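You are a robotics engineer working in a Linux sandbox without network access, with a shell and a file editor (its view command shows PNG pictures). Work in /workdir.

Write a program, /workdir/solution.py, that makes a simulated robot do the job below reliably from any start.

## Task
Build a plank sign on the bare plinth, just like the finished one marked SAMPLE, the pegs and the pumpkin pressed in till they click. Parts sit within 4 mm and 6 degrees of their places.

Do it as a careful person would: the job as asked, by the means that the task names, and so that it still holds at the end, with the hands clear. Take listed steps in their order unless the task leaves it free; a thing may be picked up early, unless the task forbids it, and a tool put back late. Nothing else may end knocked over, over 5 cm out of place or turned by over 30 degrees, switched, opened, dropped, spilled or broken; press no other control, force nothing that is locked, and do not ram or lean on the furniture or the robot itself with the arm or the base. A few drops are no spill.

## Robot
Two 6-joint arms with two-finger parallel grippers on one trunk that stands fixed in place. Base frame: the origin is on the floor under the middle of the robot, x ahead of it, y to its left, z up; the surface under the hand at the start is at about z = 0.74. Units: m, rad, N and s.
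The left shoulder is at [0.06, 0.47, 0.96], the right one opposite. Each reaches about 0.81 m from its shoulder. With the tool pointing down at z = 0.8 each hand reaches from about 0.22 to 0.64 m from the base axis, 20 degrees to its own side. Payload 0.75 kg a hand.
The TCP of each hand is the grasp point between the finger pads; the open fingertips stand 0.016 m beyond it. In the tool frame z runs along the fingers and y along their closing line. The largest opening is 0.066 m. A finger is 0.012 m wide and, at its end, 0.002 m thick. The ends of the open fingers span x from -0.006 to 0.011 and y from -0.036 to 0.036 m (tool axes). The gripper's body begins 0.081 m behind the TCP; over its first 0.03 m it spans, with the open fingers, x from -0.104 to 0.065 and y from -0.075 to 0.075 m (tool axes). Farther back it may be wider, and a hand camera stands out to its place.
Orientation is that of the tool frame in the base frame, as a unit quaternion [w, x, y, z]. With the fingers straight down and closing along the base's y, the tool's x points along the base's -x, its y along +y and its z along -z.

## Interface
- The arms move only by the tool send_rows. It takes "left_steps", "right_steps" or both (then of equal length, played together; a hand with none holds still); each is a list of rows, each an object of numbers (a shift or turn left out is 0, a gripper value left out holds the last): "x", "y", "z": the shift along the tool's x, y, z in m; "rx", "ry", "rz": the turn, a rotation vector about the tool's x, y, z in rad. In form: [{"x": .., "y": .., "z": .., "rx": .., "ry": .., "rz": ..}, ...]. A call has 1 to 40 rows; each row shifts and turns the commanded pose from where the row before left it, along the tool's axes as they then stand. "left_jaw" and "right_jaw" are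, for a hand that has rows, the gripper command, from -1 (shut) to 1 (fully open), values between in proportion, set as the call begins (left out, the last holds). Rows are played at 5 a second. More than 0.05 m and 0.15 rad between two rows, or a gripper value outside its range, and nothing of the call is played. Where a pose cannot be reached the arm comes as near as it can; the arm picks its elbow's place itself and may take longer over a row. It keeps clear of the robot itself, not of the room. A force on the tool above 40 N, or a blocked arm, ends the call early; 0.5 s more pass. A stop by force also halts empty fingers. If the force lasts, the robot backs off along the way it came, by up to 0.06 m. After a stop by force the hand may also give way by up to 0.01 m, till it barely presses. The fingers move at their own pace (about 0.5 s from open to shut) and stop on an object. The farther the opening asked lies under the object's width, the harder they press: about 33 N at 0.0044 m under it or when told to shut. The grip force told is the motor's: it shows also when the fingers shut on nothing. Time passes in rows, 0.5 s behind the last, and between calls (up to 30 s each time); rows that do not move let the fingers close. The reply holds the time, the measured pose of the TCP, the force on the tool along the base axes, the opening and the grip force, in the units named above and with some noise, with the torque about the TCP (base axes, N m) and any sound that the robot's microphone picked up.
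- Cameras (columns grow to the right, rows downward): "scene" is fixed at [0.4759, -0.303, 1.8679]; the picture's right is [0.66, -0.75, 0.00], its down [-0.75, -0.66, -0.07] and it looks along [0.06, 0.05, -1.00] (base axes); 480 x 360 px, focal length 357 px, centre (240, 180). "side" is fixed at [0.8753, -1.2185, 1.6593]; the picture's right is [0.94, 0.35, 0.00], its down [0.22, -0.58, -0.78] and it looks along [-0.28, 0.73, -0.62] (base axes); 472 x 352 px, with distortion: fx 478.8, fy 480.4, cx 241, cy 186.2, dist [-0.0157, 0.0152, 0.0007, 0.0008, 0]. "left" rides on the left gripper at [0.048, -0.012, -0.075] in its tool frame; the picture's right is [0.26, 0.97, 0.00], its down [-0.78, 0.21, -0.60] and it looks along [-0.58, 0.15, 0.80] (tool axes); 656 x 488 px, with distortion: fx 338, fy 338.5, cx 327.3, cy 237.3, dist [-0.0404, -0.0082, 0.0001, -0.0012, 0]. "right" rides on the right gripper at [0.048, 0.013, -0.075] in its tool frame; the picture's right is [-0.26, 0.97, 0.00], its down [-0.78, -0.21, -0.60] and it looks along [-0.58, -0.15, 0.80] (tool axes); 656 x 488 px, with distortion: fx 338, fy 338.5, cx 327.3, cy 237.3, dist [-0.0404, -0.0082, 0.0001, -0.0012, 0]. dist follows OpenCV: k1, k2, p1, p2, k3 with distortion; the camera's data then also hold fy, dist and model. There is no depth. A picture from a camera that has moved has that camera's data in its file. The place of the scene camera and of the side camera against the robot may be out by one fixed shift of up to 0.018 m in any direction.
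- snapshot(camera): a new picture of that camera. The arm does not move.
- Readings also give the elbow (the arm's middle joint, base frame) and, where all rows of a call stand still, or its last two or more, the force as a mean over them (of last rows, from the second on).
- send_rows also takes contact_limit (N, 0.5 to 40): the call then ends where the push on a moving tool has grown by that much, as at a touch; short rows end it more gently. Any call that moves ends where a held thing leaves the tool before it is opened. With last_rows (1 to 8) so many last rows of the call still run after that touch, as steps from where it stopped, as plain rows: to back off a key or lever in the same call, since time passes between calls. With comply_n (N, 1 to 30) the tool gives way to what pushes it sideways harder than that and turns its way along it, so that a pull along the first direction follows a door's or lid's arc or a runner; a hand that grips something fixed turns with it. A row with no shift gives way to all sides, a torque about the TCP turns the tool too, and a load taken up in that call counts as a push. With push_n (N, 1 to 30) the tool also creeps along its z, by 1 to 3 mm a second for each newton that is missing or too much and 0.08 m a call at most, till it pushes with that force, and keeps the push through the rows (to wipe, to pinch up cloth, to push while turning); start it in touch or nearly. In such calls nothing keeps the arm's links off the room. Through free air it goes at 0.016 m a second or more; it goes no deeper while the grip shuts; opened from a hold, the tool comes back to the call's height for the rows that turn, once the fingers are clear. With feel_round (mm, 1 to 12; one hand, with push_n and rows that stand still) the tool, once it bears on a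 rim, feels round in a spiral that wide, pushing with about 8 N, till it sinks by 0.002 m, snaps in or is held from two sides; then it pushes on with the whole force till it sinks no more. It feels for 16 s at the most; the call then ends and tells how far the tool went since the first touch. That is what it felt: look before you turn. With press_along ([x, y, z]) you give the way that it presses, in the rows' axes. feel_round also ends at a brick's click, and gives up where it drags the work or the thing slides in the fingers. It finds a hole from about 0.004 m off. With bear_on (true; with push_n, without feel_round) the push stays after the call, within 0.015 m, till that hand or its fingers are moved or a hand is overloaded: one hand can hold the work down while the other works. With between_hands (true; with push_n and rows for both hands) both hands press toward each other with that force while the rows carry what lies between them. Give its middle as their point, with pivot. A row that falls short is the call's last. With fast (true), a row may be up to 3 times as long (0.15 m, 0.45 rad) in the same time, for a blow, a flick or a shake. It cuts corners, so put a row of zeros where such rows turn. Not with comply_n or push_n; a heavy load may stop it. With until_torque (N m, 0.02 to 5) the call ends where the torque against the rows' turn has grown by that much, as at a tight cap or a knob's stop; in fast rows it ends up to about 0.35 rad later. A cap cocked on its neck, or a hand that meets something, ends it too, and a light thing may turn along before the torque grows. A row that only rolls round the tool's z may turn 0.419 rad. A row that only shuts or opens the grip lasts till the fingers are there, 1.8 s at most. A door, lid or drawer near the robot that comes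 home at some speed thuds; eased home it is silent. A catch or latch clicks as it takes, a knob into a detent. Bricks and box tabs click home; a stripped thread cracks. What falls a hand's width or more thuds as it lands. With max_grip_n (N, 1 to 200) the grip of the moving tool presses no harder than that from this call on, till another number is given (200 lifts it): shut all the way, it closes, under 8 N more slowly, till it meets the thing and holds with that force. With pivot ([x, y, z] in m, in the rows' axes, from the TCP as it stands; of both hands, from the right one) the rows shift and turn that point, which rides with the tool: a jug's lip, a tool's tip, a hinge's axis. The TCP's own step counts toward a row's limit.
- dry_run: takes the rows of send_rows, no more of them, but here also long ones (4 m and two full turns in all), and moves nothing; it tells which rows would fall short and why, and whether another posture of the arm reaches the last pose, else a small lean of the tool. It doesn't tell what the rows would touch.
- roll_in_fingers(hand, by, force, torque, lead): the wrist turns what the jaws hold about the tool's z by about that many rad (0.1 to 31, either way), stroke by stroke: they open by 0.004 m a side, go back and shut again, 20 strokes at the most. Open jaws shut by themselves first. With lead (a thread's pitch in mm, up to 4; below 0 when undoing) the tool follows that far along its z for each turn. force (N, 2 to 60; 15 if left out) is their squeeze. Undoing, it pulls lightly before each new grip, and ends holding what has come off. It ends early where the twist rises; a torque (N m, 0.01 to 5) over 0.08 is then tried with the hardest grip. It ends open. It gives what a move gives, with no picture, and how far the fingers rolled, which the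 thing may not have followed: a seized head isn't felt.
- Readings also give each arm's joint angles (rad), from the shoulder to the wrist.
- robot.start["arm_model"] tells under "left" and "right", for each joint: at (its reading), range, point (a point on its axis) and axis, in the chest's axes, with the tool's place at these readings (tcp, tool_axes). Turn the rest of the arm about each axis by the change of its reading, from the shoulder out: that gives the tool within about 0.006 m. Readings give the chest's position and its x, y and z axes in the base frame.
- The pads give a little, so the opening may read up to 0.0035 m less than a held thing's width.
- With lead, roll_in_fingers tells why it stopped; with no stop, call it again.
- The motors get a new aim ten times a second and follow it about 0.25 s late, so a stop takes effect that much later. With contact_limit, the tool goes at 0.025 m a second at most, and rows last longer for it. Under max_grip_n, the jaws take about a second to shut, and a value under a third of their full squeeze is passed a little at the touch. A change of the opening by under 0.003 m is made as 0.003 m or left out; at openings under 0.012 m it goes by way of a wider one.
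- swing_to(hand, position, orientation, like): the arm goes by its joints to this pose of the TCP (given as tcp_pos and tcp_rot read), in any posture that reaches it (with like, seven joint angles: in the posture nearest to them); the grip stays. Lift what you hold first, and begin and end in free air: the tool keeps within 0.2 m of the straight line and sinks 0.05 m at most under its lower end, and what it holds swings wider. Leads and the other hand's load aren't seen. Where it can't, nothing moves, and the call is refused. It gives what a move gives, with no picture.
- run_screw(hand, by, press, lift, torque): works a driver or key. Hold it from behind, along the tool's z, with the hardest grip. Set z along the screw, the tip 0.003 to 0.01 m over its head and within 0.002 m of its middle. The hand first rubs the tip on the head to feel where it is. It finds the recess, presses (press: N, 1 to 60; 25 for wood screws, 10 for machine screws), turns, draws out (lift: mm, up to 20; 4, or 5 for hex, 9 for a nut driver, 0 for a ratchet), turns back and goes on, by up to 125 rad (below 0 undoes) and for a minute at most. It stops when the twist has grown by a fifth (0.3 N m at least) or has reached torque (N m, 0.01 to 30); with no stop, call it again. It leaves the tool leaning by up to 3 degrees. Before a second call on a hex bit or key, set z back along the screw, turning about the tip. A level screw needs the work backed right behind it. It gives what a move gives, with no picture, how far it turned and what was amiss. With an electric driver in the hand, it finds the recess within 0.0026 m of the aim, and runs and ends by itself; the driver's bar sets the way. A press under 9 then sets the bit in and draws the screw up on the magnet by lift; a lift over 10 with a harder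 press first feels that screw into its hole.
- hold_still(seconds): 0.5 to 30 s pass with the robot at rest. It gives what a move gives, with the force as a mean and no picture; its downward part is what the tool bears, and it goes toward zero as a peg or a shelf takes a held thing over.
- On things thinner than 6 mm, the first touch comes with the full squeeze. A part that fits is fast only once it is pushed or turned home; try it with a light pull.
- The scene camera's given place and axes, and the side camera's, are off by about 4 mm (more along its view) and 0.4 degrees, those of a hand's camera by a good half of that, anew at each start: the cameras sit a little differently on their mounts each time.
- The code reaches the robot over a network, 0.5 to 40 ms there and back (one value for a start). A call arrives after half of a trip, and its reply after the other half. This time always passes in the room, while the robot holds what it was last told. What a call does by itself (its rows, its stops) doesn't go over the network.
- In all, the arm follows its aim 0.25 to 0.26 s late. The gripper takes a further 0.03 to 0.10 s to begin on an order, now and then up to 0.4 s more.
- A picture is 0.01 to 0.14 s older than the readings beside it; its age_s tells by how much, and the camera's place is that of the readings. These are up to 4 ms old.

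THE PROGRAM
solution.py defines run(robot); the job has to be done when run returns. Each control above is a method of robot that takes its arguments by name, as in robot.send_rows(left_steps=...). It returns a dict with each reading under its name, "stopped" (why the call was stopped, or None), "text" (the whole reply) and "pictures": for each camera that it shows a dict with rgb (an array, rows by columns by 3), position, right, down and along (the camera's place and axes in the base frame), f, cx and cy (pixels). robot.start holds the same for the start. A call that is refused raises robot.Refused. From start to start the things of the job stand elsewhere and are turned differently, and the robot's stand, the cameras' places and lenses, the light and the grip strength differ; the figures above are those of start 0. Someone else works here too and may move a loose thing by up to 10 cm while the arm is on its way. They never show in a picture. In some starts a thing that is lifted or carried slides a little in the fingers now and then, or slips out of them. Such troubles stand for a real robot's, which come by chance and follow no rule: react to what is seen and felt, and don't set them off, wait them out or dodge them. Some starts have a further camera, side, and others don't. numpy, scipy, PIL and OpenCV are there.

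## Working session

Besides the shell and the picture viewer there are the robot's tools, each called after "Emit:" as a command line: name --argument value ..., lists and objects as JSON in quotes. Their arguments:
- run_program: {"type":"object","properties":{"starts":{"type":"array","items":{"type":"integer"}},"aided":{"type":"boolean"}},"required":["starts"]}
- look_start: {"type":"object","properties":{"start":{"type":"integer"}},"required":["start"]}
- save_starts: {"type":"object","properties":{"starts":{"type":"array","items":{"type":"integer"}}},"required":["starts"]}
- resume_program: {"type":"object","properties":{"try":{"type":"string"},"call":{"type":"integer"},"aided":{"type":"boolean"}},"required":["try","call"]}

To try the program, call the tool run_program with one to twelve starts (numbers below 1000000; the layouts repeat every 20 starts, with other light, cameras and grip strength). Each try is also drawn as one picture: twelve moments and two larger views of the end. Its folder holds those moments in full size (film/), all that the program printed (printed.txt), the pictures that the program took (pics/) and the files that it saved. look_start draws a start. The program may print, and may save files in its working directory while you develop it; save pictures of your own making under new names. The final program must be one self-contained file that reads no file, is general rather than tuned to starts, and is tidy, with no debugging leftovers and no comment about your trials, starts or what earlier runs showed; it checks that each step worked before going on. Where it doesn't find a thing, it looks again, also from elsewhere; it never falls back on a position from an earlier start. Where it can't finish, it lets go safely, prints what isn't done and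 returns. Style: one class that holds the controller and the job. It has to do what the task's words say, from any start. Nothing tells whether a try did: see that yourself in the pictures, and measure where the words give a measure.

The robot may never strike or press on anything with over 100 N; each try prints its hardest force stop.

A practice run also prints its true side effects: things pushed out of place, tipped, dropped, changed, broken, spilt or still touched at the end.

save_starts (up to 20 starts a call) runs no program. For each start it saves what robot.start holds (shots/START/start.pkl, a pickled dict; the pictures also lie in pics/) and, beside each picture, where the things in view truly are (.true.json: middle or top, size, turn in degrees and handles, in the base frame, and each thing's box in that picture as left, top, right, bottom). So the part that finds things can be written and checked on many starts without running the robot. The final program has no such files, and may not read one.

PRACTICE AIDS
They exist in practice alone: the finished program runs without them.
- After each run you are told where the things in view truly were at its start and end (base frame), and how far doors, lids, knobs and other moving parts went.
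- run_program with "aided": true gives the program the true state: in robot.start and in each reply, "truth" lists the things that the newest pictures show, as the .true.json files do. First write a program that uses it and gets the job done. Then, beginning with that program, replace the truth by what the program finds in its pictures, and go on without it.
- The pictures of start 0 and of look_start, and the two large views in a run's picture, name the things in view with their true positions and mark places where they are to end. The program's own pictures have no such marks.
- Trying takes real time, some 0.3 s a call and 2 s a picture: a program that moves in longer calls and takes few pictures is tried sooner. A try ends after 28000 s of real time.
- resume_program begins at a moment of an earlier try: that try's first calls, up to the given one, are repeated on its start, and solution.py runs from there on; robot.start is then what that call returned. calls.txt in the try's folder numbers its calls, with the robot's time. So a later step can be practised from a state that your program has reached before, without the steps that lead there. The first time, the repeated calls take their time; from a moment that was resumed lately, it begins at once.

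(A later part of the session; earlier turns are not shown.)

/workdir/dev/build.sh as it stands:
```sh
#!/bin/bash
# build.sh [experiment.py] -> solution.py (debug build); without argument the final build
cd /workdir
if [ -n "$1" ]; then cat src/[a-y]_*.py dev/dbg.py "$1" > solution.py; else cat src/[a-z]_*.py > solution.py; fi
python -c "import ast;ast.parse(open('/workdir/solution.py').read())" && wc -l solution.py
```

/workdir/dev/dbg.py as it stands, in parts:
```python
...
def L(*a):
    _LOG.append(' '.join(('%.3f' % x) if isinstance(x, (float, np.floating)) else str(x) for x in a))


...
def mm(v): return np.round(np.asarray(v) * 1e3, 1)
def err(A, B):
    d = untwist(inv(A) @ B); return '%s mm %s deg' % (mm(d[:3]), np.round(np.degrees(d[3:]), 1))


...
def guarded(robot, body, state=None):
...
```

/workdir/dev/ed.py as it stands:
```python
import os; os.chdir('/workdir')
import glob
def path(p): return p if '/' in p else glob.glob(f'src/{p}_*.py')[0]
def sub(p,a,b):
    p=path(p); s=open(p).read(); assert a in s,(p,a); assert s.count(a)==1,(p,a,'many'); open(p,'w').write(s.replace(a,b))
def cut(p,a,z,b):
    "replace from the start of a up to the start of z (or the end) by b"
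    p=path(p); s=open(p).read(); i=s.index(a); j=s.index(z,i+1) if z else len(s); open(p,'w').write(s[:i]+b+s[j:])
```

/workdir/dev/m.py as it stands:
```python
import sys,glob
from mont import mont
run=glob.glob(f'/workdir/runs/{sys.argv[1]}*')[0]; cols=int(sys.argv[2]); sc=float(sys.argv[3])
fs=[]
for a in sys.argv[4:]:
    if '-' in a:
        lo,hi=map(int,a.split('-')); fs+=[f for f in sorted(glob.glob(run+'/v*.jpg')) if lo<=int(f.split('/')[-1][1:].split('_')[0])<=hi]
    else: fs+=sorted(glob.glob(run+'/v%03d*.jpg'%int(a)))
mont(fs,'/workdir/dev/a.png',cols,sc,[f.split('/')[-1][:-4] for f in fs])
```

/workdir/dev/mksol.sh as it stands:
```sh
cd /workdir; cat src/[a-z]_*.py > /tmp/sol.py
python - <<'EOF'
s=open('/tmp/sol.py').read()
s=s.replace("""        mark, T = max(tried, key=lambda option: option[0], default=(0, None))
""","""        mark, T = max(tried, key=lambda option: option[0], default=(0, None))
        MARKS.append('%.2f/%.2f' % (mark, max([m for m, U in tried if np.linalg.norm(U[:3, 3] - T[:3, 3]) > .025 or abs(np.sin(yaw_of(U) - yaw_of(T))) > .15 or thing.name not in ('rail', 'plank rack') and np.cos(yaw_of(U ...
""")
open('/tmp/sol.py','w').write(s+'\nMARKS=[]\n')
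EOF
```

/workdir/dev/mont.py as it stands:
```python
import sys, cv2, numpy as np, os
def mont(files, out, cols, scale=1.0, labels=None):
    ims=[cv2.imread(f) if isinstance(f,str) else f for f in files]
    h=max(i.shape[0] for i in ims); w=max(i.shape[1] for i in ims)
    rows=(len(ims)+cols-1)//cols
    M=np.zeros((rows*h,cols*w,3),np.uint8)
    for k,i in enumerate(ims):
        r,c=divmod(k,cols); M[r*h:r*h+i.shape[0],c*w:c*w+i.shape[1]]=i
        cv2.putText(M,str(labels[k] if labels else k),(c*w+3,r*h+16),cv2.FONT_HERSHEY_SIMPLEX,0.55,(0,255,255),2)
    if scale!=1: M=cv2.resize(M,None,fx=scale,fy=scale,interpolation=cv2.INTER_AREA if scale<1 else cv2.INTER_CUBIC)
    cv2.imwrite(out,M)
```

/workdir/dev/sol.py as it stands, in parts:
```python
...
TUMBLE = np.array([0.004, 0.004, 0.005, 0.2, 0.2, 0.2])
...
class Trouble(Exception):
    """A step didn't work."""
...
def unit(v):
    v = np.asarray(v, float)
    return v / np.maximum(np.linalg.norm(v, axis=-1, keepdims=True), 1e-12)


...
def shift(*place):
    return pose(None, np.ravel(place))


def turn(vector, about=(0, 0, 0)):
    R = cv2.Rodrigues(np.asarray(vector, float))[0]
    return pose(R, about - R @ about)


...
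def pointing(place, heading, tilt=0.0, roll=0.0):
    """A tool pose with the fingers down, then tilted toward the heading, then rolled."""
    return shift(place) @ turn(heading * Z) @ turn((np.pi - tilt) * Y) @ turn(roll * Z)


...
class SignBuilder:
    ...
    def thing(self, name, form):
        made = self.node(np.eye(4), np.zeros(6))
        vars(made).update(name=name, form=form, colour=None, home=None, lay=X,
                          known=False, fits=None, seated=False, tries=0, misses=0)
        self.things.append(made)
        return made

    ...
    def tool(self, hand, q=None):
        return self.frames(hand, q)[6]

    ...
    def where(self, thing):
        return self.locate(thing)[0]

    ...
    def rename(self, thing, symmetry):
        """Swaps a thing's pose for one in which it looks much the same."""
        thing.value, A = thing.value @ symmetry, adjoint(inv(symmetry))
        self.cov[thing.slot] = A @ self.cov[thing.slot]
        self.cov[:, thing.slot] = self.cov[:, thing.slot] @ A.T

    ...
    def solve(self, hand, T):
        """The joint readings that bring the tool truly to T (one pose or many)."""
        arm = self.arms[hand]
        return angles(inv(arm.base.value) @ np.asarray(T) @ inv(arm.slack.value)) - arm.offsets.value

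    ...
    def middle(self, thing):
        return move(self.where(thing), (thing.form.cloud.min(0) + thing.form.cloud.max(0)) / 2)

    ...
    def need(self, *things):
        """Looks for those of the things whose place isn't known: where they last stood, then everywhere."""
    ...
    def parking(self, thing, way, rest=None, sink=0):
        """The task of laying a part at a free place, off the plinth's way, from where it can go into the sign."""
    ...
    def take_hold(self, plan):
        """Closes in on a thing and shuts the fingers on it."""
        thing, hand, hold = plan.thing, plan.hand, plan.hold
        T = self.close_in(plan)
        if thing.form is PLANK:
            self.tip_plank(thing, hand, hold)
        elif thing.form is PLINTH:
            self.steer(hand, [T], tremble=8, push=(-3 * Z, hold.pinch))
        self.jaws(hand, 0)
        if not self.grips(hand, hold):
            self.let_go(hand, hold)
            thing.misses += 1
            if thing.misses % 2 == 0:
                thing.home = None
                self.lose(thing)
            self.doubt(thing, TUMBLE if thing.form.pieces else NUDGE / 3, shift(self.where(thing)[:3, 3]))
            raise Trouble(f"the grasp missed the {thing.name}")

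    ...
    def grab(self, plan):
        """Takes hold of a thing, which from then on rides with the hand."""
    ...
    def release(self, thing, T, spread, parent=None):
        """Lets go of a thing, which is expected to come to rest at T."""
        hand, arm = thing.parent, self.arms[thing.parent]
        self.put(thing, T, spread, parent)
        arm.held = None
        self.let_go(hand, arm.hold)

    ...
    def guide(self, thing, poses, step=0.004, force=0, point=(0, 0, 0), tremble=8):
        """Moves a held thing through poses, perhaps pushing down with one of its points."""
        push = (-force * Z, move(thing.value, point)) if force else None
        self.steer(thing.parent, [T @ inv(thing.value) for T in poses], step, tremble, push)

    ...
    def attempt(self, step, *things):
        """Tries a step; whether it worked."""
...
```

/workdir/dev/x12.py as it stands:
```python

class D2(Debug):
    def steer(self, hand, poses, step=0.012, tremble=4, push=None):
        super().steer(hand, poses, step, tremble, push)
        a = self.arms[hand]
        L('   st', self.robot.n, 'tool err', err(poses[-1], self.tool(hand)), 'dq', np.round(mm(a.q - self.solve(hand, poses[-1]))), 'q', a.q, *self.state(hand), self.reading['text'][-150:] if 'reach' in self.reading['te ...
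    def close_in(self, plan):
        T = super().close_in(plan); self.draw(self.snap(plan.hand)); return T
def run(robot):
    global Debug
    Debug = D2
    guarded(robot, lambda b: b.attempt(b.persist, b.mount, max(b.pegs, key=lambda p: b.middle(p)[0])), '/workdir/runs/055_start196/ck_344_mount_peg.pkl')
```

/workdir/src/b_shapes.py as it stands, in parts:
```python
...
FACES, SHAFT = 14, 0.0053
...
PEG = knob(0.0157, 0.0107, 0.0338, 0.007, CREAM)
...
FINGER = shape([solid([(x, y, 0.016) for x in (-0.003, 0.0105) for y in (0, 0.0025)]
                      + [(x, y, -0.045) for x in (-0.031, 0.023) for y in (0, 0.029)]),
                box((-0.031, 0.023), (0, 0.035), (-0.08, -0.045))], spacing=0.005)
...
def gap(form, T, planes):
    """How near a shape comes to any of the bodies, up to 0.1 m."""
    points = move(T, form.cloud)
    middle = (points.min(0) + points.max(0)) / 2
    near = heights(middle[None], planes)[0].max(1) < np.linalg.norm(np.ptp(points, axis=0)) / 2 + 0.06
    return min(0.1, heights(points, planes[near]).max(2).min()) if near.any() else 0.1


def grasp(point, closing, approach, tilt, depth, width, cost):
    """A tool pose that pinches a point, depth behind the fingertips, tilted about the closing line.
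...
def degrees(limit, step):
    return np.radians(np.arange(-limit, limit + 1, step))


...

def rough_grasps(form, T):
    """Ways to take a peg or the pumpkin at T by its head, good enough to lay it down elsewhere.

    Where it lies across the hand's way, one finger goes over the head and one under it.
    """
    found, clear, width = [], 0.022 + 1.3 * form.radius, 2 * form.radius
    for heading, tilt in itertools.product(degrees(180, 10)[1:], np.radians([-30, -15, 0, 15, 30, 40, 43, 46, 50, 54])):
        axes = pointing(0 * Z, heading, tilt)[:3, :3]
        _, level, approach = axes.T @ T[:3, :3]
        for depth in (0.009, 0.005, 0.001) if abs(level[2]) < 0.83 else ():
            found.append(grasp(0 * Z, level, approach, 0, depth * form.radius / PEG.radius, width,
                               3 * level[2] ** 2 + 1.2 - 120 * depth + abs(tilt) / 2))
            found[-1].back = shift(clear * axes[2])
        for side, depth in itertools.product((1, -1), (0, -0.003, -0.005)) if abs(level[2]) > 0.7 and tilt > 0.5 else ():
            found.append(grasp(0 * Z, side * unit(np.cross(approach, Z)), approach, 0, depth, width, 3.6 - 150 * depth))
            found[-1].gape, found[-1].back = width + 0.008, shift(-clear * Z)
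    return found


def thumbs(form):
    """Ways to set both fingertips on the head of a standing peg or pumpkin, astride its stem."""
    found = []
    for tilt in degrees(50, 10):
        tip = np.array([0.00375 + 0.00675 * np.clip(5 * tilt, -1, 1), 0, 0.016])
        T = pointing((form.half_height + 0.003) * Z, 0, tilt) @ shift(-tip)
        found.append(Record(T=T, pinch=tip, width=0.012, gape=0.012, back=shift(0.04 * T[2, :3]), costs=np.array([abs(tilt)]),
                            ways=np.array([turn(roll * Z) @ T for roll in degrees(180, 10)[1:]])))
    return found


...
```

Emit:
resume_program --try "055_start196" --call 344 --aided true

```text
start 196: the program ran to its end; ended at 1071 s after 24 calls; force stops 0; side effects: none; picture: runs/065_start196/film.png
truly, at the start (base frame, m): bare sign plinth middle [0.369, 0.279, 0.753], turned 84.0 degrees; grooved post middle [0.527, -0.227, 0.856], turned 172.0 degrees; grooved post middle [0.515, -0.316, 0.856], turned -98.0 degrees; green plank middle [0.625, 0.364, 0.764], turned -100.0 degrees; orange plank middle [0.727, 0.345, 0.764], turned -100.0 degrees; white plank middle [0.522, 0.383, 0.764], turned -100.0 degrees; red plank middle [0.676, 0.354, 0.764], turned -100.0 degrees; yellow plank middle [0.573, 0.373, 0.764], turned -100.0 degrees; sign cap rail middle [0.526, 0.045, 0.748], turned 172.0 degrees; cream pumpkin peg middle [0.249, -0.212, 0.754], turned -140.0 degrees; cream pumpkin peg middle [0.704, -0.137, 0.754], turned 6.0 degrees; orange wooden pumpkin middle [0.595, -0.058, 0.762], turned -174.0 degrees; plank rack middle [0.625, 0.364, 0.746], turned -100.0 degrees; post and peg rack middle [0.472, -0.265, 0.758], turned -98.0 degrees
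truly, at the end (base frame, m): bare sign plinth middle [0.312, 0.073, 0.753], turned 93.0 degrees; grooved post middle [0.285, 0.172, 0.846], turned -87.0 degrees; grooved post middle [0.294, -0.028, 0.846], turned 92.0 degrees; green plank middle [0.29, 0.071, 0.784], turned 92.0 degrees; orange plank middle [0.29, 0.071, 0.82], turned 92.0 degrees; white plank middle [0.289, 0.073, 0.856], turned 92.0 degrees; sign cap rail middle [0.289, 0.071, 0.955], turned 92.0 degrees; cream pumpkin peg middle [0.249, -0.212, 0.754], turned -140.0 degrees; cream pumpkin peg middle [0.739, -0.133, 0.754], turned 35.0 degrees; orange wooden pumpkin middle [0.334, 0.159, 0.777], turned -23.0 degrees; post and peg rack middle [0.472, -0.265, 0.758], turned -98.0 degrees
['354:the grasp missed the peg', '361:the peg is not where it should be', "368:the peg can't be moved to a better place"]
calls 368 sim 1071 real 88 cpu 21
```

```bash
cd /workdir; cat runs/065_start196/log.txt | cut -c1-180 | head -24; cd dev; python m.py 065 3 0.7 344-366
```

```text
> mount peg @344 t=0
> park peg @344 t=0
> pick @344 t=0
  hold right cost 8.7 at [0. 0. 0.] z [-0.7   0.71  0.02] y [0.71 0.7  0.  ] skew 45
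  see 346 right d 0.2mm 0.0deg ok: 2 bad: []
   st 349 tool err [-1.5 -2.2 -1.2] mm [ 0.3 -0.3  0.2] deg dq [-0. -8. 15. -9.  0. 14.] q [ 0.55   1.073  0.944 -0.446  0.4    2.27 ] F [ 8  6 -4] lead [  0   7 -15   9   0 -14] w
  settle 349 tries 1 left 2.9
   st 350 tool err [-0.3  1.  -1. ] mm [0.  0.1 0.1] deg dq [-1. -4.  3.  7. -0. -5.] q [ 0.544  1.17   0.785 -0.377  0.448  2.192] F [-10  -6   0] lead [ 1  4 -3 -7  0  5] w 39.1 
  settle 350 tries 1 left 1.5
  shut 352 w 0.0 grip 24.700
   st 354 tool err [ 0.3 -0.8  1.2] mm [-0.1 -0.1 -0. ] deg dq [  2.   4.  -3. -13.  -0.  12.] q [ 0.557  0.976  1.072 -0.517  0.358  2.345] F [ 8  5 -3] lead [ -2  -4   3  12   0 
! pick Trouble('the grasp missed the peg')
! park Trouble('the grasp missed the peg')
!! 354 the grasp missed the peg @ mount>mount>fetch>park>pick>grab>take_hold>take_hold
> recover left @354 t=1032
> recover right @354 t=1032
> mount peg @354 t=1032
> park peg @354 t=1032
> pick @354 t=1032
  hold right cost 8.9 at [0. 0. 0.] z [-0.71  0.69  0.14] y [0.7  0.72 0.  ] skew 44
  see 357 right d 0.0mm 0.0deg ok: 1 bad: ['peg']
  see 359 right d 0.0mm 0.0deg ok: 1 bad: ['peg']
  see 361 right d 0.0mm 0.0deg ok: 1 bad: ['peg']
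! pick Trouble('the peg is not where it should be')
```

View /workdir/dev/a.png

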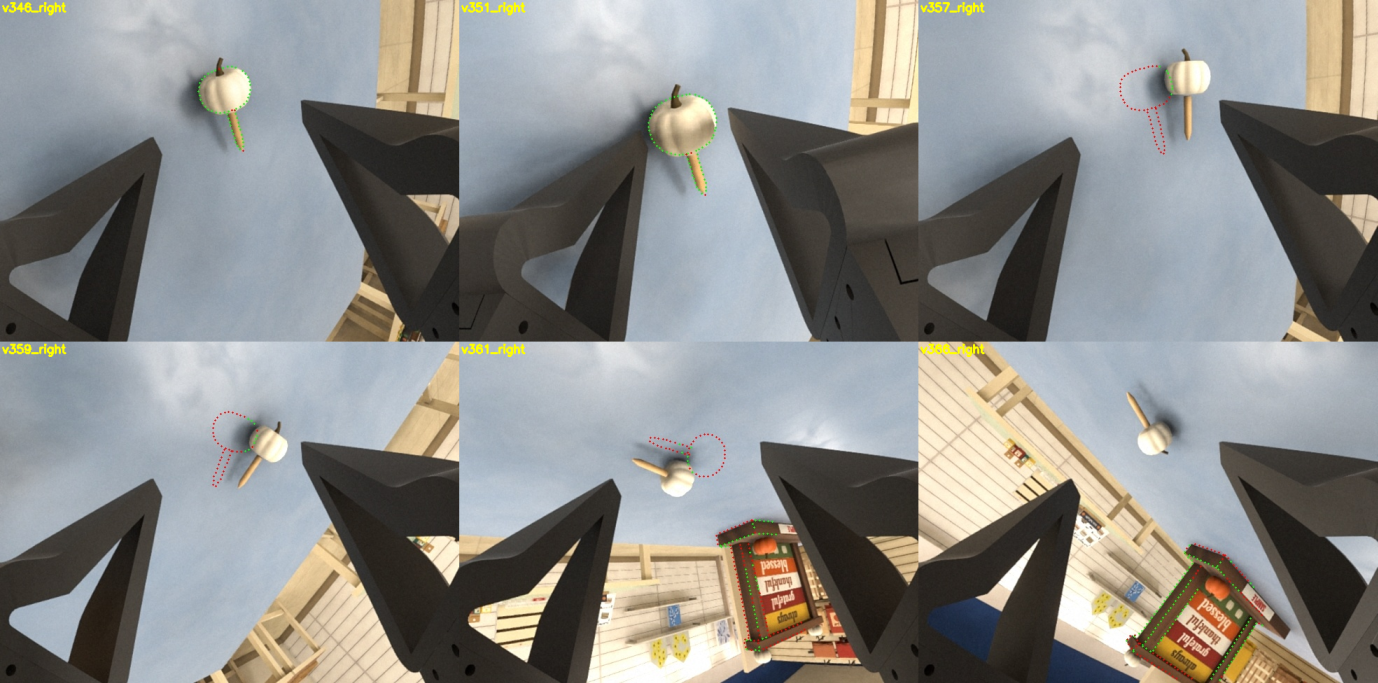

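```bash
cd /workdir/dev; cat > e_.py <<'EOF'
from ed import *
cut('b','def rough_grasps','def thumbs','''def rough_grasps(form, T):
    """Ways to take a peg or the pumpkin at T, good enough to lay it down elsewhere.

    Where it lies across the hand's way, one finger goes over and one under the pumpkin's head or the peg's shaft.
    """
    found, clear = [], 0.022 + 1.3 * form.radius
    pinches = [(0, depth, 2 * form.radius) for depth in (0, -0.003)]
    if form is PEG:
        pinches = [(along, depth, SHAFT) for along in (0.022, 0.026, 0.03) for depth in (0.005, 0.003)]
    for heading, tilt in itertools.product(degrees(180, 10)[1:], np.radians([-30, -15, 0, 15, 30, 40, 43, 46, 50, 54])):
        axes = pointing(0 * Z, heading, tilt)[:3, :3]
        _, level, approach = axes.T @ T[:3, :3]
        for depth in (0.009, 0.005, 0.001) if abs(level[2]) < 0.83 else ():
            found.append(grasp(0 * Z, level, approach, 0, depth * form.radius / PEG.radius, 2 * form.radius,
                               3 * level[2] ** 2 + 1.2 - 120 * depth + abs(tilt) / 2))
            found[-1].back = shift(clear * axes[2])
        for side, (along, depth, width) in itertools.product((1, -1), pinches) if abs(level[2]) > 0.7 and tilt > 0.5 else ():
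            hold = grasp(-along * Z, side * unit(np.cross(approach, Z)), approach, 0, depth, width, 3.8 - 200 * depth)
            hold.gape, hold.back = width + 0.009, shift(-clear * Z)
            if not along or gap(FINGER, hold.T, form.planes[:1]) > 0.003:
                found.append(hold)
    return found


''')
sub('i','''        """Closes in on a thing and shuts the fingers on it."""
''','''        """Closes in on a thing and shuts the fingers on it; a finger that goes under it sinks to the table first."""
''')
sub('i','''            self.steer(hand, [T], tremble=8, push=(-3 * Z, hold.pinch))
''','''            self.steer(hand, [T], tremble=8, push=(-3 * Z, hold.pinch))
        elif thing.form.pieces and abs(T[2, 1]) > 0.6:
            self.steer(hand, [shift(0, 0, -0.003) @ T], tremble=8)
''')
EOF
python e_.py; cd ..; sh dev/mksol.sh; cd dev; python t23.py | cut -c1-200 | grep -v eff; cd ..; sed -i "s#b.attempt(b.persist, b.mount, max(b.pegs, key=lambda p: b.middle(p)\[0\]))#b.attempt(b.persist, b.fetch, max(b.pegs, key=lambda p: b.middle(p)[0]))#" dev/x12.py; bash dev/build.sh dev/x12.py
```

```text
052_start148/ck_296_mount_peg [ 0.713 -0.241  0.755] [ 0.288 -0.949  0.129] 1105 445
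   right cost 6.7 w 0.0053 at [  0.   0. -26.] pinch [ 3.5  0.  13. ] z [ 0.633  0.112 -0.766] q [ 0.408  1.113  0.882 -0.279  0.484 -1.182] to [ 0.45  -0.18   0.755]
052_start148/ck_330_mount_peg [ 0.712 -0.241  0.755] [ 0.287 -0.949  0.129] 1105 445
   right cost 6.8 w 0.0053 at [  0.   0. -30.] pinch [ 3.5  0.  13. ] z [ 0.633  0.112 -0.766] q [ 0.403  1.112  0.881 -0.271  0.483  1.951] to [ 0.48  -0.54   0.755]
063_start236/ck_309_mount_peg [ 0.705 -0.115  0.756] [-0.297  0.946  0.132] 1102 442
   right cost 8.4 w 0.0053 at [  0.   0. -30.] pinch [ 3.5  0.  13. ] z [ 0.623  0.36  -0.695] q [0.447 1.191 0.784 0.114 0.405 1.651] to [ 0.54  -0.48   0.755]
063_start236/ck_320_mount_peg [ 0.705 -0.115  0.756] [-0.288  0.949  0.131] 1101 441
   right cost 8.3 w 0.0053 at [  0.   0. -30.] pinch [ 3.5  0.  13. ] z [ 0.623  0.36  -0.695] q [0.447 1.189 0.787 0.119 0.404 1.653] to [ 0.54  -0.48   0.755]
063_start247/ck_077_mount_pumpkin [ 0.67  -0.069  0.762] [-0.402  0.908  0.118] 1152 0
063_start247/ck_138_mount_pumpkin [ 0.669 -0.069  0.761] [-0.414  0.901  0.128] 1152 0
   right cost 9.6 w 0.0454 at [0. 0. 0.] pinch [ 3.5  0.  19. ] z [ 0.522  0.438 -0.731] q [0.564 1.192 0.7   0.169 0.473 1.558] to [ 0.57  -0.3    0.761]
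055_start196/ck_344_mount_peg [ 0.703 -0.115  0.756] [-0.23   0.97   0.084] 1138 478
   right cost 8.3 w 0.0053 at [  0.   0. -30.] pinch [ 3.5  0.  13. ] z [ 0.676  0.246 -0.695] q [ 0.496  1.18   0.803 -0.331  0.409  2.117] to [ 0.6   -0.39   0.755]
055_start196/ck_356_mount_peg [ 0.703 -0.115  0.756] [-0.232  0.969  0.087] 1138 478
   right cost 8.2 w 0.0053 at [  0.   0. -30.] pinch [ 3.5  0.  13. ] z [ 0.623  0.36  -0.695] q [ 0.461  1.18   0.797  0.09   0.401 -1.439] to [ 0.3   -0.33   0.755]
052_start147/ck_074_mount_pumpkin [ 0.673 -0.067  0.762] [-0.409  0.905  0.119] 1152 0
052_start147/ck_129_mount_pumpkin [ 0.674 -0.067  0.762] [-0.396  0.913  0.1  ] 1152 0
   right cost 10.0 w 0.0454 at [0. 0. 0.] pinch [ 3.5  0.  19. ] z [ 0.522  0.438 -0.731] q [0.564 1.195 0.691 0.166 0.479 1.56 ] to [ 0.57  -0.27   0.761]
057_start207/ck_076_mount_pumpkin [ 0.674 -0.062  0.762] [-0.414  0.903  0.117] 1152 0
057_start207/ck_128_mount_pumpkin [ 0.675 -0.062  0.762] [-0.411  0.906  0.098] 1152 0
   right cost 9.3 w 0.0454 at [0. 0. 0.] pinch [ 3.5  0.  19. ] z [ 0.522  0.438 -0.731] q [0.566 1.187 0.706 0.16  0.469 1.55 ] to [ 0.6   -0.27   0.761]
2635 solution.py
```

Emit:
resume_program --try "055_start196" --call 344 --aided true

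```text
start 196: the program ran to its end; ended at 1161 s after 58 calls; force stops 0; side effects: ps peg is still touched; picture: runs/066_start196/film.png
truly, at the start (base frame, m): bare sign plinth middle [0.369, 0.279, 0.753], turned 84.0 degrees; grooved post middle [0.527, -0.227, 0.856], turned 172.0 degrees; grooved post middle [0.515, -0.316, 0.856], turned -98.0 degrees; green plank middle [0.625, 0.364, 0.764], turned -100.0 degrees; orange plank middle [0.727, 0.345, 0.764], turned -100.0 degrees; white plank middle [0.522, 0.383, 0.764], turned -100.0 degrees; red plank middle [0.676, 0.354, 0.764], turned -100.0 degrees; yellow plank middle [0.573, 0.373, 0.764], turned -100.0 degrees; sign cap rail middle [0.526, 0.045, 0.748], turned 172.0 degrees; cream pumpkin peg middle [0.249, -0.212, 0.754], turned -140.0 degrees; cream pumpkin peg middle [0.704, -0.137, 0.754], turned 6.0 degrees; orange wooden pumpkin middle [0.595, -0.058, 0.762], turned -174.0 degrees; plank rack middle [0.625, 0.364, 0.746], turned -100.0 degrees; post and peg rack middle [0.472, -0.265, 0.758], turned -98.0 degrees
truly, at the end (base frame, m): bare sign plinth middle [0.312, 0.073, 0.753], turned 93.0 degrees; grooved post middle [0.285, 0.172, 0.846], turned -87.0 degrees; grooved post middle [0.294, -0.028, 0.846], turned 92.0 degrees; sign cap rail middle [0.289, 0.071, 0.955], turned 92.0 degrees; cream pumpkin peg middle [0.249, -0.212, 0.754], turned -140.0 degrees; cream pumpkin peg middle [0.313, -0.362, 0.808], turned -124.0 degrees; orange wooden pumpkin middle [0.334, 0.159, 0.777], turned -23.0 degrees; post and peg rack middle [0.472, -0.265, 0.758], turned -98.0 degrees
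['355:the grasp missed the peg', '367:the peg is not where it should be']
calls 402 sim 1160 real 201 cpu 27
```

```bash
cd /workdir; cat runs/066_start196/log.txt | cut -c1-180 | head -14; sed -i "s#guarded(robot, .*#guarded(robot, lambda b: b.attempt(b.persist, b.fetch, b.pumpkin), '/workdir/runs/057_start207/ck_128_mount_pumpkin.pkl')#" dev/x12.py; bash dev/build.sh dev/x12.py
```

```text
> park peg @344 t=0
> pick @344 t=0
  hold right cost 8.3 at [  0.   0. -30.] z [-0.7   0.71  0.02] y [0.71 0.7  0.  ] skew 45
  see 346 right d 0.1mm 0.0deg ok: 2 bad: []
   st 349 tool err [-1.2 -1.3 -1. ] mm [ 0.4 -0.3  0.2] deg dq [-0. -4.  7. -4.  6.  7.] q [ 0.498  1.08   0.963 -0.383  0.353  2.175] F [10  7 -4] lead [ 0  4 -7  4 -6 -7] w 13.9 
  settle 349 tries 1 left 2.1
   st 350 tool err [ 0.5  1.1 -1.2] mm [-0.2  0.   0.1] deg dq [ 1. -5.  8. -6. -6.  8.] q [ 0.495  1.171  0.818 -0.333  0.391  2.12 ] F [ 2  2 -2] lead [-1  5 -7  6  6 -8] w 13.9 
  settle 350 tries 1 left 1.7
   st 352 tool err [-0.   1.4 -0.5] mm [ 0.  -0.   0.2] deg dq [-0.  0. -6.  3.  6. -1.] q [ 0.494  1.184  0.801 -0.326  0.399  2.113] F [-7 -4  0] lead [ 0  0  6 -3 -6  1] w 13.9 
  shut 353 w 0.0 grip 24.200
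   st 355 tool err [-1.1 -0.1  0.4] mm [ 0.3 -0.2  0.2] deg dq [ -2.   2.  -6.  13.  10. -11.] q [ 0.499  0.993  1.088 -0.42   0.316  2.22 ] F [-8 -5 -1] lead [  2  -2   6 -13 -10 
! pick Trouble('the grasp missed the peg')
! park Trouble('the grasp missed the peg')
!! 355 the grasp missed the peg @ fetch>park>pick>grab>take_hold>take_hold
2635 solution.py
```

Emit:
resume_program --try "057_start207" --call 128 --aided true

```text
start 207: the program ran to its end; ended at 458 s after 28 calls; force stops 0; side effects: ps pumpkin is still touched; picture: runs/067_start207/film.png
truly, at the start (base frame, m): bare sign plinth middle [0.465, 0.094, 0.753], turned 0.0 degrees; grooved post middle [0.397, -0.252, 0.856], turned -158.0 degrees; grooved post middle [0.431, -0.336, 0.856], turned -68.0 degrees; green plank middle [0.456, 0.31, 0.764], turned -77.0 degrees; orange plank middle [0.558, 0.333, 0.764], turned -77.0 degrees; white plank middle [0.355, 0.288, 0.764], turned -77.0 degrees; red plank middle [0.507, 0.322, 0.764], turned -77.0 degrees; yellow plank middle [0.406, 0.299, 0.764], turned -77.0 degrees; sign cap rail middle [0.3, -0.066, 0.748], turned 140.0 degrees; cream pumpkin peg middle [0.59, -0.124, 0.754], turned 167.0 degrees; cream pumpkin peg middle [0.487, -0.09, 0.754], turned 167.0 degrees; orange wooden pumpkin middle [0.68, -0.07, 0.762], turned -65.0 degrees; plank rack middle [0.456, 0.31, 0.746], turned -77.0 degrees; post and peg rack middle [0.368, -0.313, 0.758], turned -68.0 degrees; finished sample sign middle [0.814, 0.288, 0.867], turned -48.0 degrees
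truly, at the end (base frame, m): bare sign plinth middle [0.365, 0.039, 0.753], turned 2.0 degrees; grooved post middle [0.265, 0.057, 0.846], turned 1.0 degrees; grooved post middle [0.464, 0.064, 0.846], turned -178.0 degrees; green plank middle [0.456, 0.31, 0.764], turned -77.0 degrees; orange plank middle [0.558, 0.333, 0.764], turned -77.0 degrees; white plank middle [0.355, 0.288, 0.764], turned -77.0 degrees; red plank middle [0.507, 0.322, 0.764], turned -77.0 degrees; yellow plank middle [0.406, 0.299, 0.764], turned -77.0 degrees; sign cap rail middle [0.576, 0.537, 0.748], turned 180.0 degrees; cream pumpkin peg middle [0.59, -0.124, 0.754], turned 167.0 degrees; cream pumpkin peg middle [0.487, -0.09, 0.754], turned 167.0 degrees; orange wooden pumpkin middle [0.61, -0.27, 0.816], turned 38.0 degrees; post and peg rack middle [0.368, -0.313, 0.758], turned -68.0 degrees; plank rack middle [0.456, 0.31, 0.746], turned -77.0 degrees
[]
calls 156 sim 458 real 76 cpu 5
```

```bash
cd /workdir; cat runs/067_start207/log.txt | cut -c1-180 | head -14
```

```text
> park pumpkin @128 t=0
> pick @128 t=0
  hold right cost 9.4 at [0. 0. 0.] z [-0.75  0.66  0.11] y [0.66 0.75 0.  ] skew 41
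  see 132 right d 0.6mm 0.1deg ok: 3 bad: []
   st 135 tool err [-1.5 -1.2 -1.2] mm [ 0.2 -0.1  0.2] deg dq [-2. -6. 12.  0. -2.  1.] q [0.562 1.051 0.935 0.196 0.364 1.507] F [-10  -6   1] lead [  2   6 -10   0   1  -1] w 53
  settle 135 tries 1 left 2.3
   st 136 tool err [ 1.  -0.3  0.1] mm [-0.   0.2  0.1] deg dq [ 0. -0.  1.  8. -1. -5.] q [0.568 1.173 0.745 0.169 0.426 1.541] F [-12  -8   0] lead [ 0  0  0 -8  0  5] w 53.9 
  settle 136 tries 1 left 1.1
   st 138 tool err [ 0.4  1.2 -0.4] mm [-0.   0.1  0.2] deg dq [-0.  0. -5.  1.  3.  2.] q [0.567 1.18  0.737 0.165 0.426 1.545] F [-16  -8   0] lead [ 0  0  5 -1 -3 -2] w 53.9 
  shut 139 w 41.5 grip 33.300
   st 140 tool err [-1.3 -1.   1.2] mm [ 0.2 -0.2 -0. ] deg dq [-1.  5. -5. -5.  3.  3.] q [0.567 1.082 0.748 0.129 0.514 1.581] F [ 5  3 -2] lead [ 1 -5  5  5 -4 -3] w 41.5 
   st 142 tool err [ 0.3 -2.5  0.3] mm [0.3 0.2 0. ] deg dq [-1.  1.  2. -6.  2.  0.] q [0.118 0.794 1.373 0.892 0.877 0.044] F [-8 -1 -2] lead [ 1 -1 -2  6 -2  0] w 41.5 
  guide 142 f 0 miss [-1.5 -1.2 -1.9] rot [-0.2  0.3  0.2] F [-8 -1 -2] lead [ 1 -1 -2  6 -2  0] w 41.5
   st 143 tool err [-0.2 -1.4  0. ] mm [ 0.1  0.1 -0.1] deg dq [-1.  1.  1. -2.  1. -3.] q [ 0.117  0.854  1.367  0.931  0.843 -0.017] F [-4  0 -2] lead [ 1 -1 -1  2 -1  3] w 41.5 
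```

```bash
cd /workdir; sed -n 15,60p runs/066_start196/log.txt | grep -v "   st" | cut -c1-150; cd dev; python - <<'EOF'
import cv2,glob,numpy as np
ims=[]
for f in ['062_start196/v352','066_start196/v351','066_start196/v35[6-9]']:
    im=cv2.imread(sorted(glob.glob('/workdir/runs/'+f+'*'))[0]); ims.append(cv2.resize(im[60:320,220:440],None,fx=2.2,fy=2.2))
cv2.imwrite('a.png',np.hstack(ims))
EOF
```

```text
> recover left @355 t=1035
> recover right @355 t=1035
> park peg @355 t=1035
> pick @355 t=1035
  hold right cost 8.2 at [  0.   0. -30.] z [-0.71  0.69  0.14] y [-0.7  -0.72  0.  ] skew 44
  see 358 right d 0.4mm 0.2deg ok: 3 bad: []
  settle 361 tries 1 left 2.0
  settle 362 tries 1 left 0.5
  shut 365 w 0.0 grip 24.600
! pick Trouble('the peg is not where it should be')
! park Trouble('the peg is not where it should be')
!! 367 the peg is not where it should be @ fetch>park>pick>grab>take_hold>take_hold>lose
> recover left @367 t=1068
> recover right @367 t=1068
> at_home peg @367 t=1068
< at_home False cpu 0.0
> search peg @370 t=1078
  see 373 right d 0.2mm 0.1deg ok: 4 bad: []
  see 375 right d 0.0mm 0.0deg ok: 1 bad: []
> fit_part peg @375 t=1092
< fit_part (True, array([ 0.706, -0.11 ,  0.755]), array([-0.22 ,  0.971,  0.096])) cpu 2.3
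> park peg @375 t=1092
> pick @375 t=1092
  hold right cost 9.9 at [  0.   0. -30.] z [-0.71  0.69  0.15] y [0.69 0.72 0.  ] skew 44
  see 377 right d 0.1mm 0.0deg ok: 2 bad: []
  settle 380 tries 1 left 2.5
  settle 381 tries 1 left 1.1
  shut 384 w 3.7 grip 30.800
  guide 388 f 0 miss [0.7 0.  1. ] rot [-0.3 -0.1 -0.3] F [ 2  3 -2] lead [ 0  4  1 -2 -1 -4] w 3.7
  settle 389 tries 1 left 1.0
  guide 390 f 1 miss [ 0.1 -0.3  0.1] rot [-0.1  0.  -0.1] F [-3 -5  0] lead [ 0  1  2  1 -2 -2] w 3.7
> release peg @390 t=1140
> pick @392 t=1143
  hold right cost 1.4 at [0.  0.  1.7] z [-0.87  0.   -0.5 ] y [0. 1. 0.] skew 0
```

View /workdir/dev/a.png

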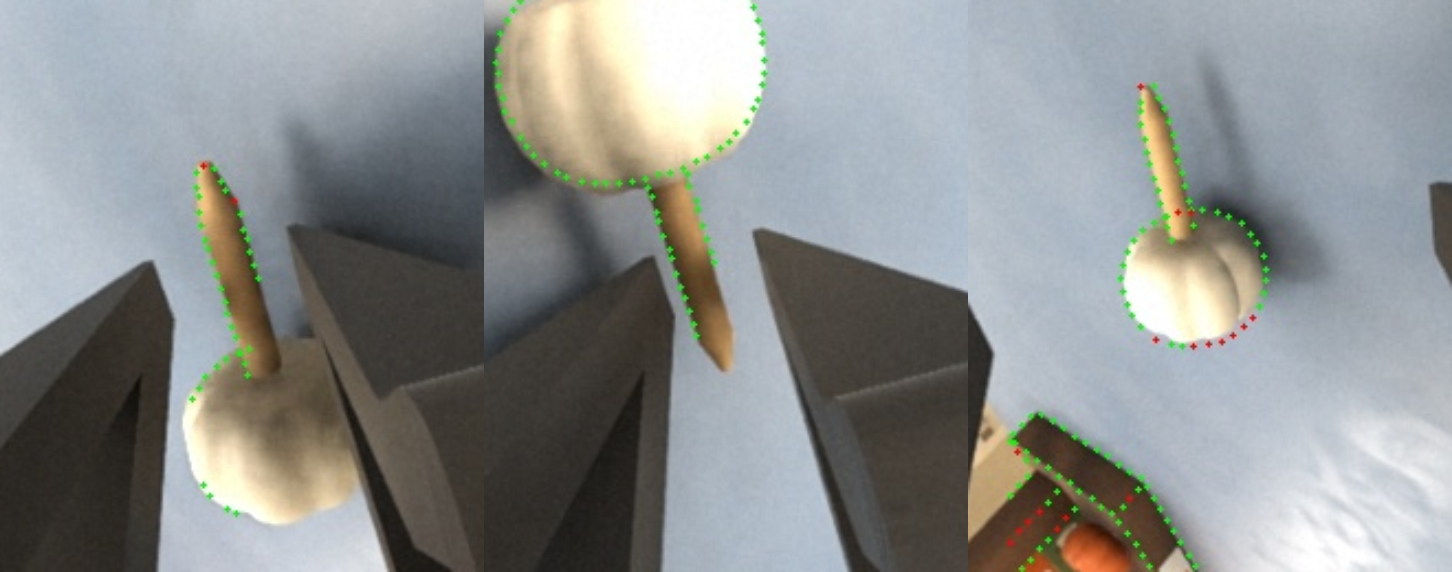

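```bash
cd /workdir/dev; cat > e_.py <<'EOF'
from ed import *
sub('i','''a finger that goes under it sinks to the table first."""''','''a finger that goes under it goes down to the table."""''')
sub('i','''[shift(0, 0, -0.003) @ T], tremble=8)''','''[T @ shift(0, 0, 0.005)], tremble=8)''')
EOF
python e_.py; cd ..; cat > dev/x12.py <<'EOF'

class D2(Debug):
    def steer(self, hand, poses, step=0.012, tremble=4, push=None):
        super().steer(hand, poses, step, tremble, push)
        a = self.arms[hand]
        L('   st', self.robot.n, 'tool err', err(poses[-1], self.tool(hand)), 'dq', np.round(mm(a.q - self.solve(hand, poses[-1]))), 'q', a.q[:3], self.reading['text'][-150:] if 'reach' in self.reading['text'] else '')
def body(b):
    t = b.pumpkin if not b.pumpkin.seated else max(b.pegs, key=lambda p: b.middle(p)[0])
    for k in range(5):
        def once():
            b.need(t); T0 = b.where(t)
            b.rename(t, turn(np.arctan2(*b.where(t)[2, 1::-1]) * Z))
            task = b.parking(t, [b.where(b.plinth)], sink=.003); t.tries = 2
            plan = b.plan(t, task, rough_grasps(t.form, b.where(t)))
            if plan is None: raise Trouble('no plan')
            b.grab(plan); T0 = b.where(t); b.steer(plan.hand, [shift(0, 0, .02) @ b.tool(plan.hand)], .008)
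            b.guide(t, [shift(0, 0, .002) @ T0]); b.release(t, T0, TUMBLE); print('ok', end=' ')
        if not b.attempt(once): b.attempt(b.recover, 'right')
def run(robot):
    global Debug
    Debug = D2
    guarded(robot, body, '/workdir/runs/055_start196/ck_344_mount_peg.pkl')
EOF
bash dev/build.sh dev/x12.py
```

```text
2645 solution.py
```

Emit:
resume_program --try "055_start196" --call 344 --aided true

```text
start 196: the program ran to its end; ended at 1061 s after 18 calls; force stops 0; side effects: none; picture: runs/068_start196/film.png
truly, at the start (base frame, m): bare sign plinth middle [0.369, 0.279, 0.753], turned 84.0 degrees; grooved post middle [0.527, -0.227, 0.856], turned 172.0 degrees; grooved post middle [0.515, -0.316, 0.856], turned -98.0 degrees; green plank middle [0.625, 0.364, 0.764], turned -100.0 degrees; orange plank middle [0.727, 0.345, 0.764], turned -100.0 degrees; white plank middle [0.522, 0.383, 0.764], turned -100.0 degrees; red plank middle [0.676, 0.354, 0.764], turned -100.0 degrees; yellow plank middle [0.573, 0.373, 0.764], turned -100.0 degrees; sign cap rail middle [0.526, 0.045, 0.748], turned 172.0 degrees; cream pumpkin peg middle [0.249, -0.212, 0.754], turned -140.0 degrees; cream pumpkin peg middle [0.704, -0.137, 0.754], turned 6.0 degrees; orange wooden pumpkin middle [0.595, -0.058, 0.762], turned -174.0 degrees; plank rack middle [0.625, 0.364, 0.746], turned -100.0 degrees; post and peg rack middle [0.472, -0.265, 0.758], turned -98.0 degrees
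truly, at the end (base frame, m): bare sign plinth middle [0.312, 0.073, 0.753], turned 93.0 degrees; grooved post middle [0.285, 0.172, 0.846], turned -87.0 degrees; grooved post middle [0.294, -0.028, 0.846], turned 92.0 degrees; sign cap rail middle [0.289, 0.071, 0.955], turned 92.0 degrees; cream pumpkin peg middle [0.249, -0.212, 0.754], turned -140.0 degrees; cream pumpkin peg middle [0.721, -0.135, 0.752], turned 9.0 degrees; orange wooden pumpkin middle [0.334, 0.159, 0.777], turned -23.0 degrees; post and peg rack middle [0.472, -0.265, 0.758], turned -98.0 degrees
['355:the grasp missed the peg', '357:the peg has shifted', '362:the peg has shifted', '362:no plan', '362:no plan']
calls 362 sim 1061 real 83 cpu 27
```

```bash
cd /workdir; grep -B1 "hold\|shut\|!!" runs/068_start196/log.txt | grep -v "^--\|^>" | cut -c1-150;  sed -i "s#055_start196/ck_344_mount_peg#057_start207/ck_128_mount_pumpkin#" dev/x12.py; bash dev/build.sh dev/x12.py
```

```text
  hold right cost 8.4 at [  0.   0. -26.] z [-0.7   0.71  0.02] y [0.71 0.7  0.  ] skew 45
   st 352 tool err [ 0.1 -0.6 -0.7] mm [ 0.1 -0.1  0.1] deg dq [ 1. -5.  9. -5. -2.  7.] q [0.501 1.204 0.765] 
  shut 353 w 0.0 grip 24.000
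   st 355 tool err [-0.1  0.5  0.3] mm [-0.1 -0.2  0.2] deg dq [  1.   2.  -4. -15.   3.  18.] q [0.509 1.006 1.067] 
!! 355 the grasp missed the peg @ once>grab>take_hold>take_hold
  hold right cost 8.4 at [  0.   0. -30.] z [-0.7   0.71  0.02] y [-0.71 -0.7   0.  ] skew 45
  see 357 right d 0.2mm 0.0deg ok: 2 bad: []
!! 357 the peg has shifted @ once>grab>take_hold>take_hold>close_in
  hold right cost 8.1 at [  0.   0. -30.] z [-0.71  0.64  0.3 ] y [-0.67 -0.74  0.  ] skew 42
  see 362 right d 1.1mm 0.1deg ok: 3 bad: []
!! 362 the peg has shifted @ once>grab>take_hold>take_hold>close_in
!! 362 no plan @ once
!! 362 no plan @ once
2645 solution.py
```

Emit:
resume_program --try "057_start207" --call 128 --aided true

```text
start 207: the program ran to its end; ended at 453 s after 25 calls; force stops 0; side effects: none; picture: runs/069_start207/film.png
truly, at the start (base frame, m): bare sign plinth middle [0.465, 0.094, 0.753], turned 0.0 degrees; grooved post middle [0.397, -0.252, 0.856], turned -158.0 degrees; grooved post middle [0.431, -0.336, 0.856], turned -68.0 degrees; green plank middle [0.456, 0.31, 0.764], turned -77.0 degrees; orange plank middle [0.558, 0.333, 0.764], turned -77.0 degrees; white plank middle [0.355, 0.288, 0.764], turned -77.0 degrees; red plank middle [0.507, 0.322, 0.764], turned -77.0 degrees; yellow plank middle [0.406, 0.299, 0.764], turned -77.0 degrees; sign cap rail middle [0.3, -0.066, 0.748], turned 140.0 degrees; cream pumpkin peg middle [0.59, -0.124, 0.754], turned 167.0 degrees; cream pumpkin peg middle [0.487, -0.09, 0.754], turned 167.0 degrees; orange wooden pumpkin middle [0.68, -0.07, 0.762], turned -65.0 degrees; plank rack middle [0.456, 0.31, 0.746], turned -77.0 degrees; post and peg rack middle [0.368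, -0.313, 0.758], turned -68.0 degrees; finished sample sign middle [0.814, 0.288, 0.867], turned -48.0 degrees
truly, at the end (base frame, m): bare sign plinth middle [0.365, 0.039, 0.753], turned 2.0 degrees; grooved post middle [0.265, 0.057, 0.846], turned 1.0 degrees; grooved post middle [0.464, 0.064, 0.846], turned -178.0 degrees; green plank middle [0.456, 0.31, 0.764], turned -77.0 degrees; orange plank middle [0.558, 0.333, 0.764], turned -77.0 degrees; white plank middle [0.355, 0.288, 0.764], turned -77.0 degrees; red plank middle [0.507, 0.322, 0.764], turned -77.0 degrees; yellow plank middle [0.406, 0.299, 0.764], turned -77.0 degrees; sign cap rail middle [0.576, 0.537, 0.748], turned 180.0 degrees; cream pumpkin peg middle [0.61, -0.125, 0.754], turned 9.0 degrees; cream pumpkin peg middle [0.487, -0.09, 0.754], turned 167.0 degrees; orange wooden pumpkin middle [0.762, -0.046, 0.762], turned 162.0 degrees; plank rack middle [0.456, 0.31, 0.746], turned -77.0 degrees; post and peg rack middle [0.368, -0.313, 0.758], turned -68.0 degrees; finished sample sign middle [0.814, 0.288, 0.867], turned -48.0 degrees
ok ['153:the grasp missed the pumpkin', '153:no plan', '153:no plan', '153:no plan']
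calls 153 sim 453 real 74 cpu 13
```

```bash
cd /workdir; grep -B1 "hold\|shut\|!!" runs/069_start207/log.txt | grep -v "^--\|^>" | cut -c1-150
```

```text
  hold right cost 9.3 at [0. 0. 0.] z [-0.75  0.66  0.11] y [0.66 0.75 0.  ] skew 41
   st 137 tool err [ 0.4  1.5 -0.8] mm [-0.2 -0.1  0. ] deg dq [ 1. -2.  0. -6. -1.  7.] q [0.569 1.195 0.713] 
  shut 138 w 41.5 grip 33.300
   st 142 tool err [-1.5 -1.6  0.7] mm [ 0.3 -0.4 -0.1] deg dq [ -0.   2.  -1. -18.   4.  15.] q [0.562 0.953 1.07 ] 
  hold right cost 9.8 at [0. 0. 0.] z [-0.75  0.66  0.11] y [0.66 0.75 0.  ] skew 41
   st 150 tool err [ 2.   8.5 -6.1] mm [-0.7  0.1 -0.2] deg dq [ -0. -19.   8.  -0.  -3.  -2.] q [0.565 1.213 0.654] 
  shut 151 w 0.0 grip 23.600
   st 153 tool err [-0.8  0.3 -0.6] mm [-0.1 -0.3  0. ] deg dq [  0.  -2.   4. -12.  -3.  12.] q [0.556 0.954 1.045] 
!! 153 the grasp missed the pumpkin @ once>grab>take_hold>take_hold
!! 153 no plan @ once
!! 153 no plan @ once
!! 153 no plan @ once
```

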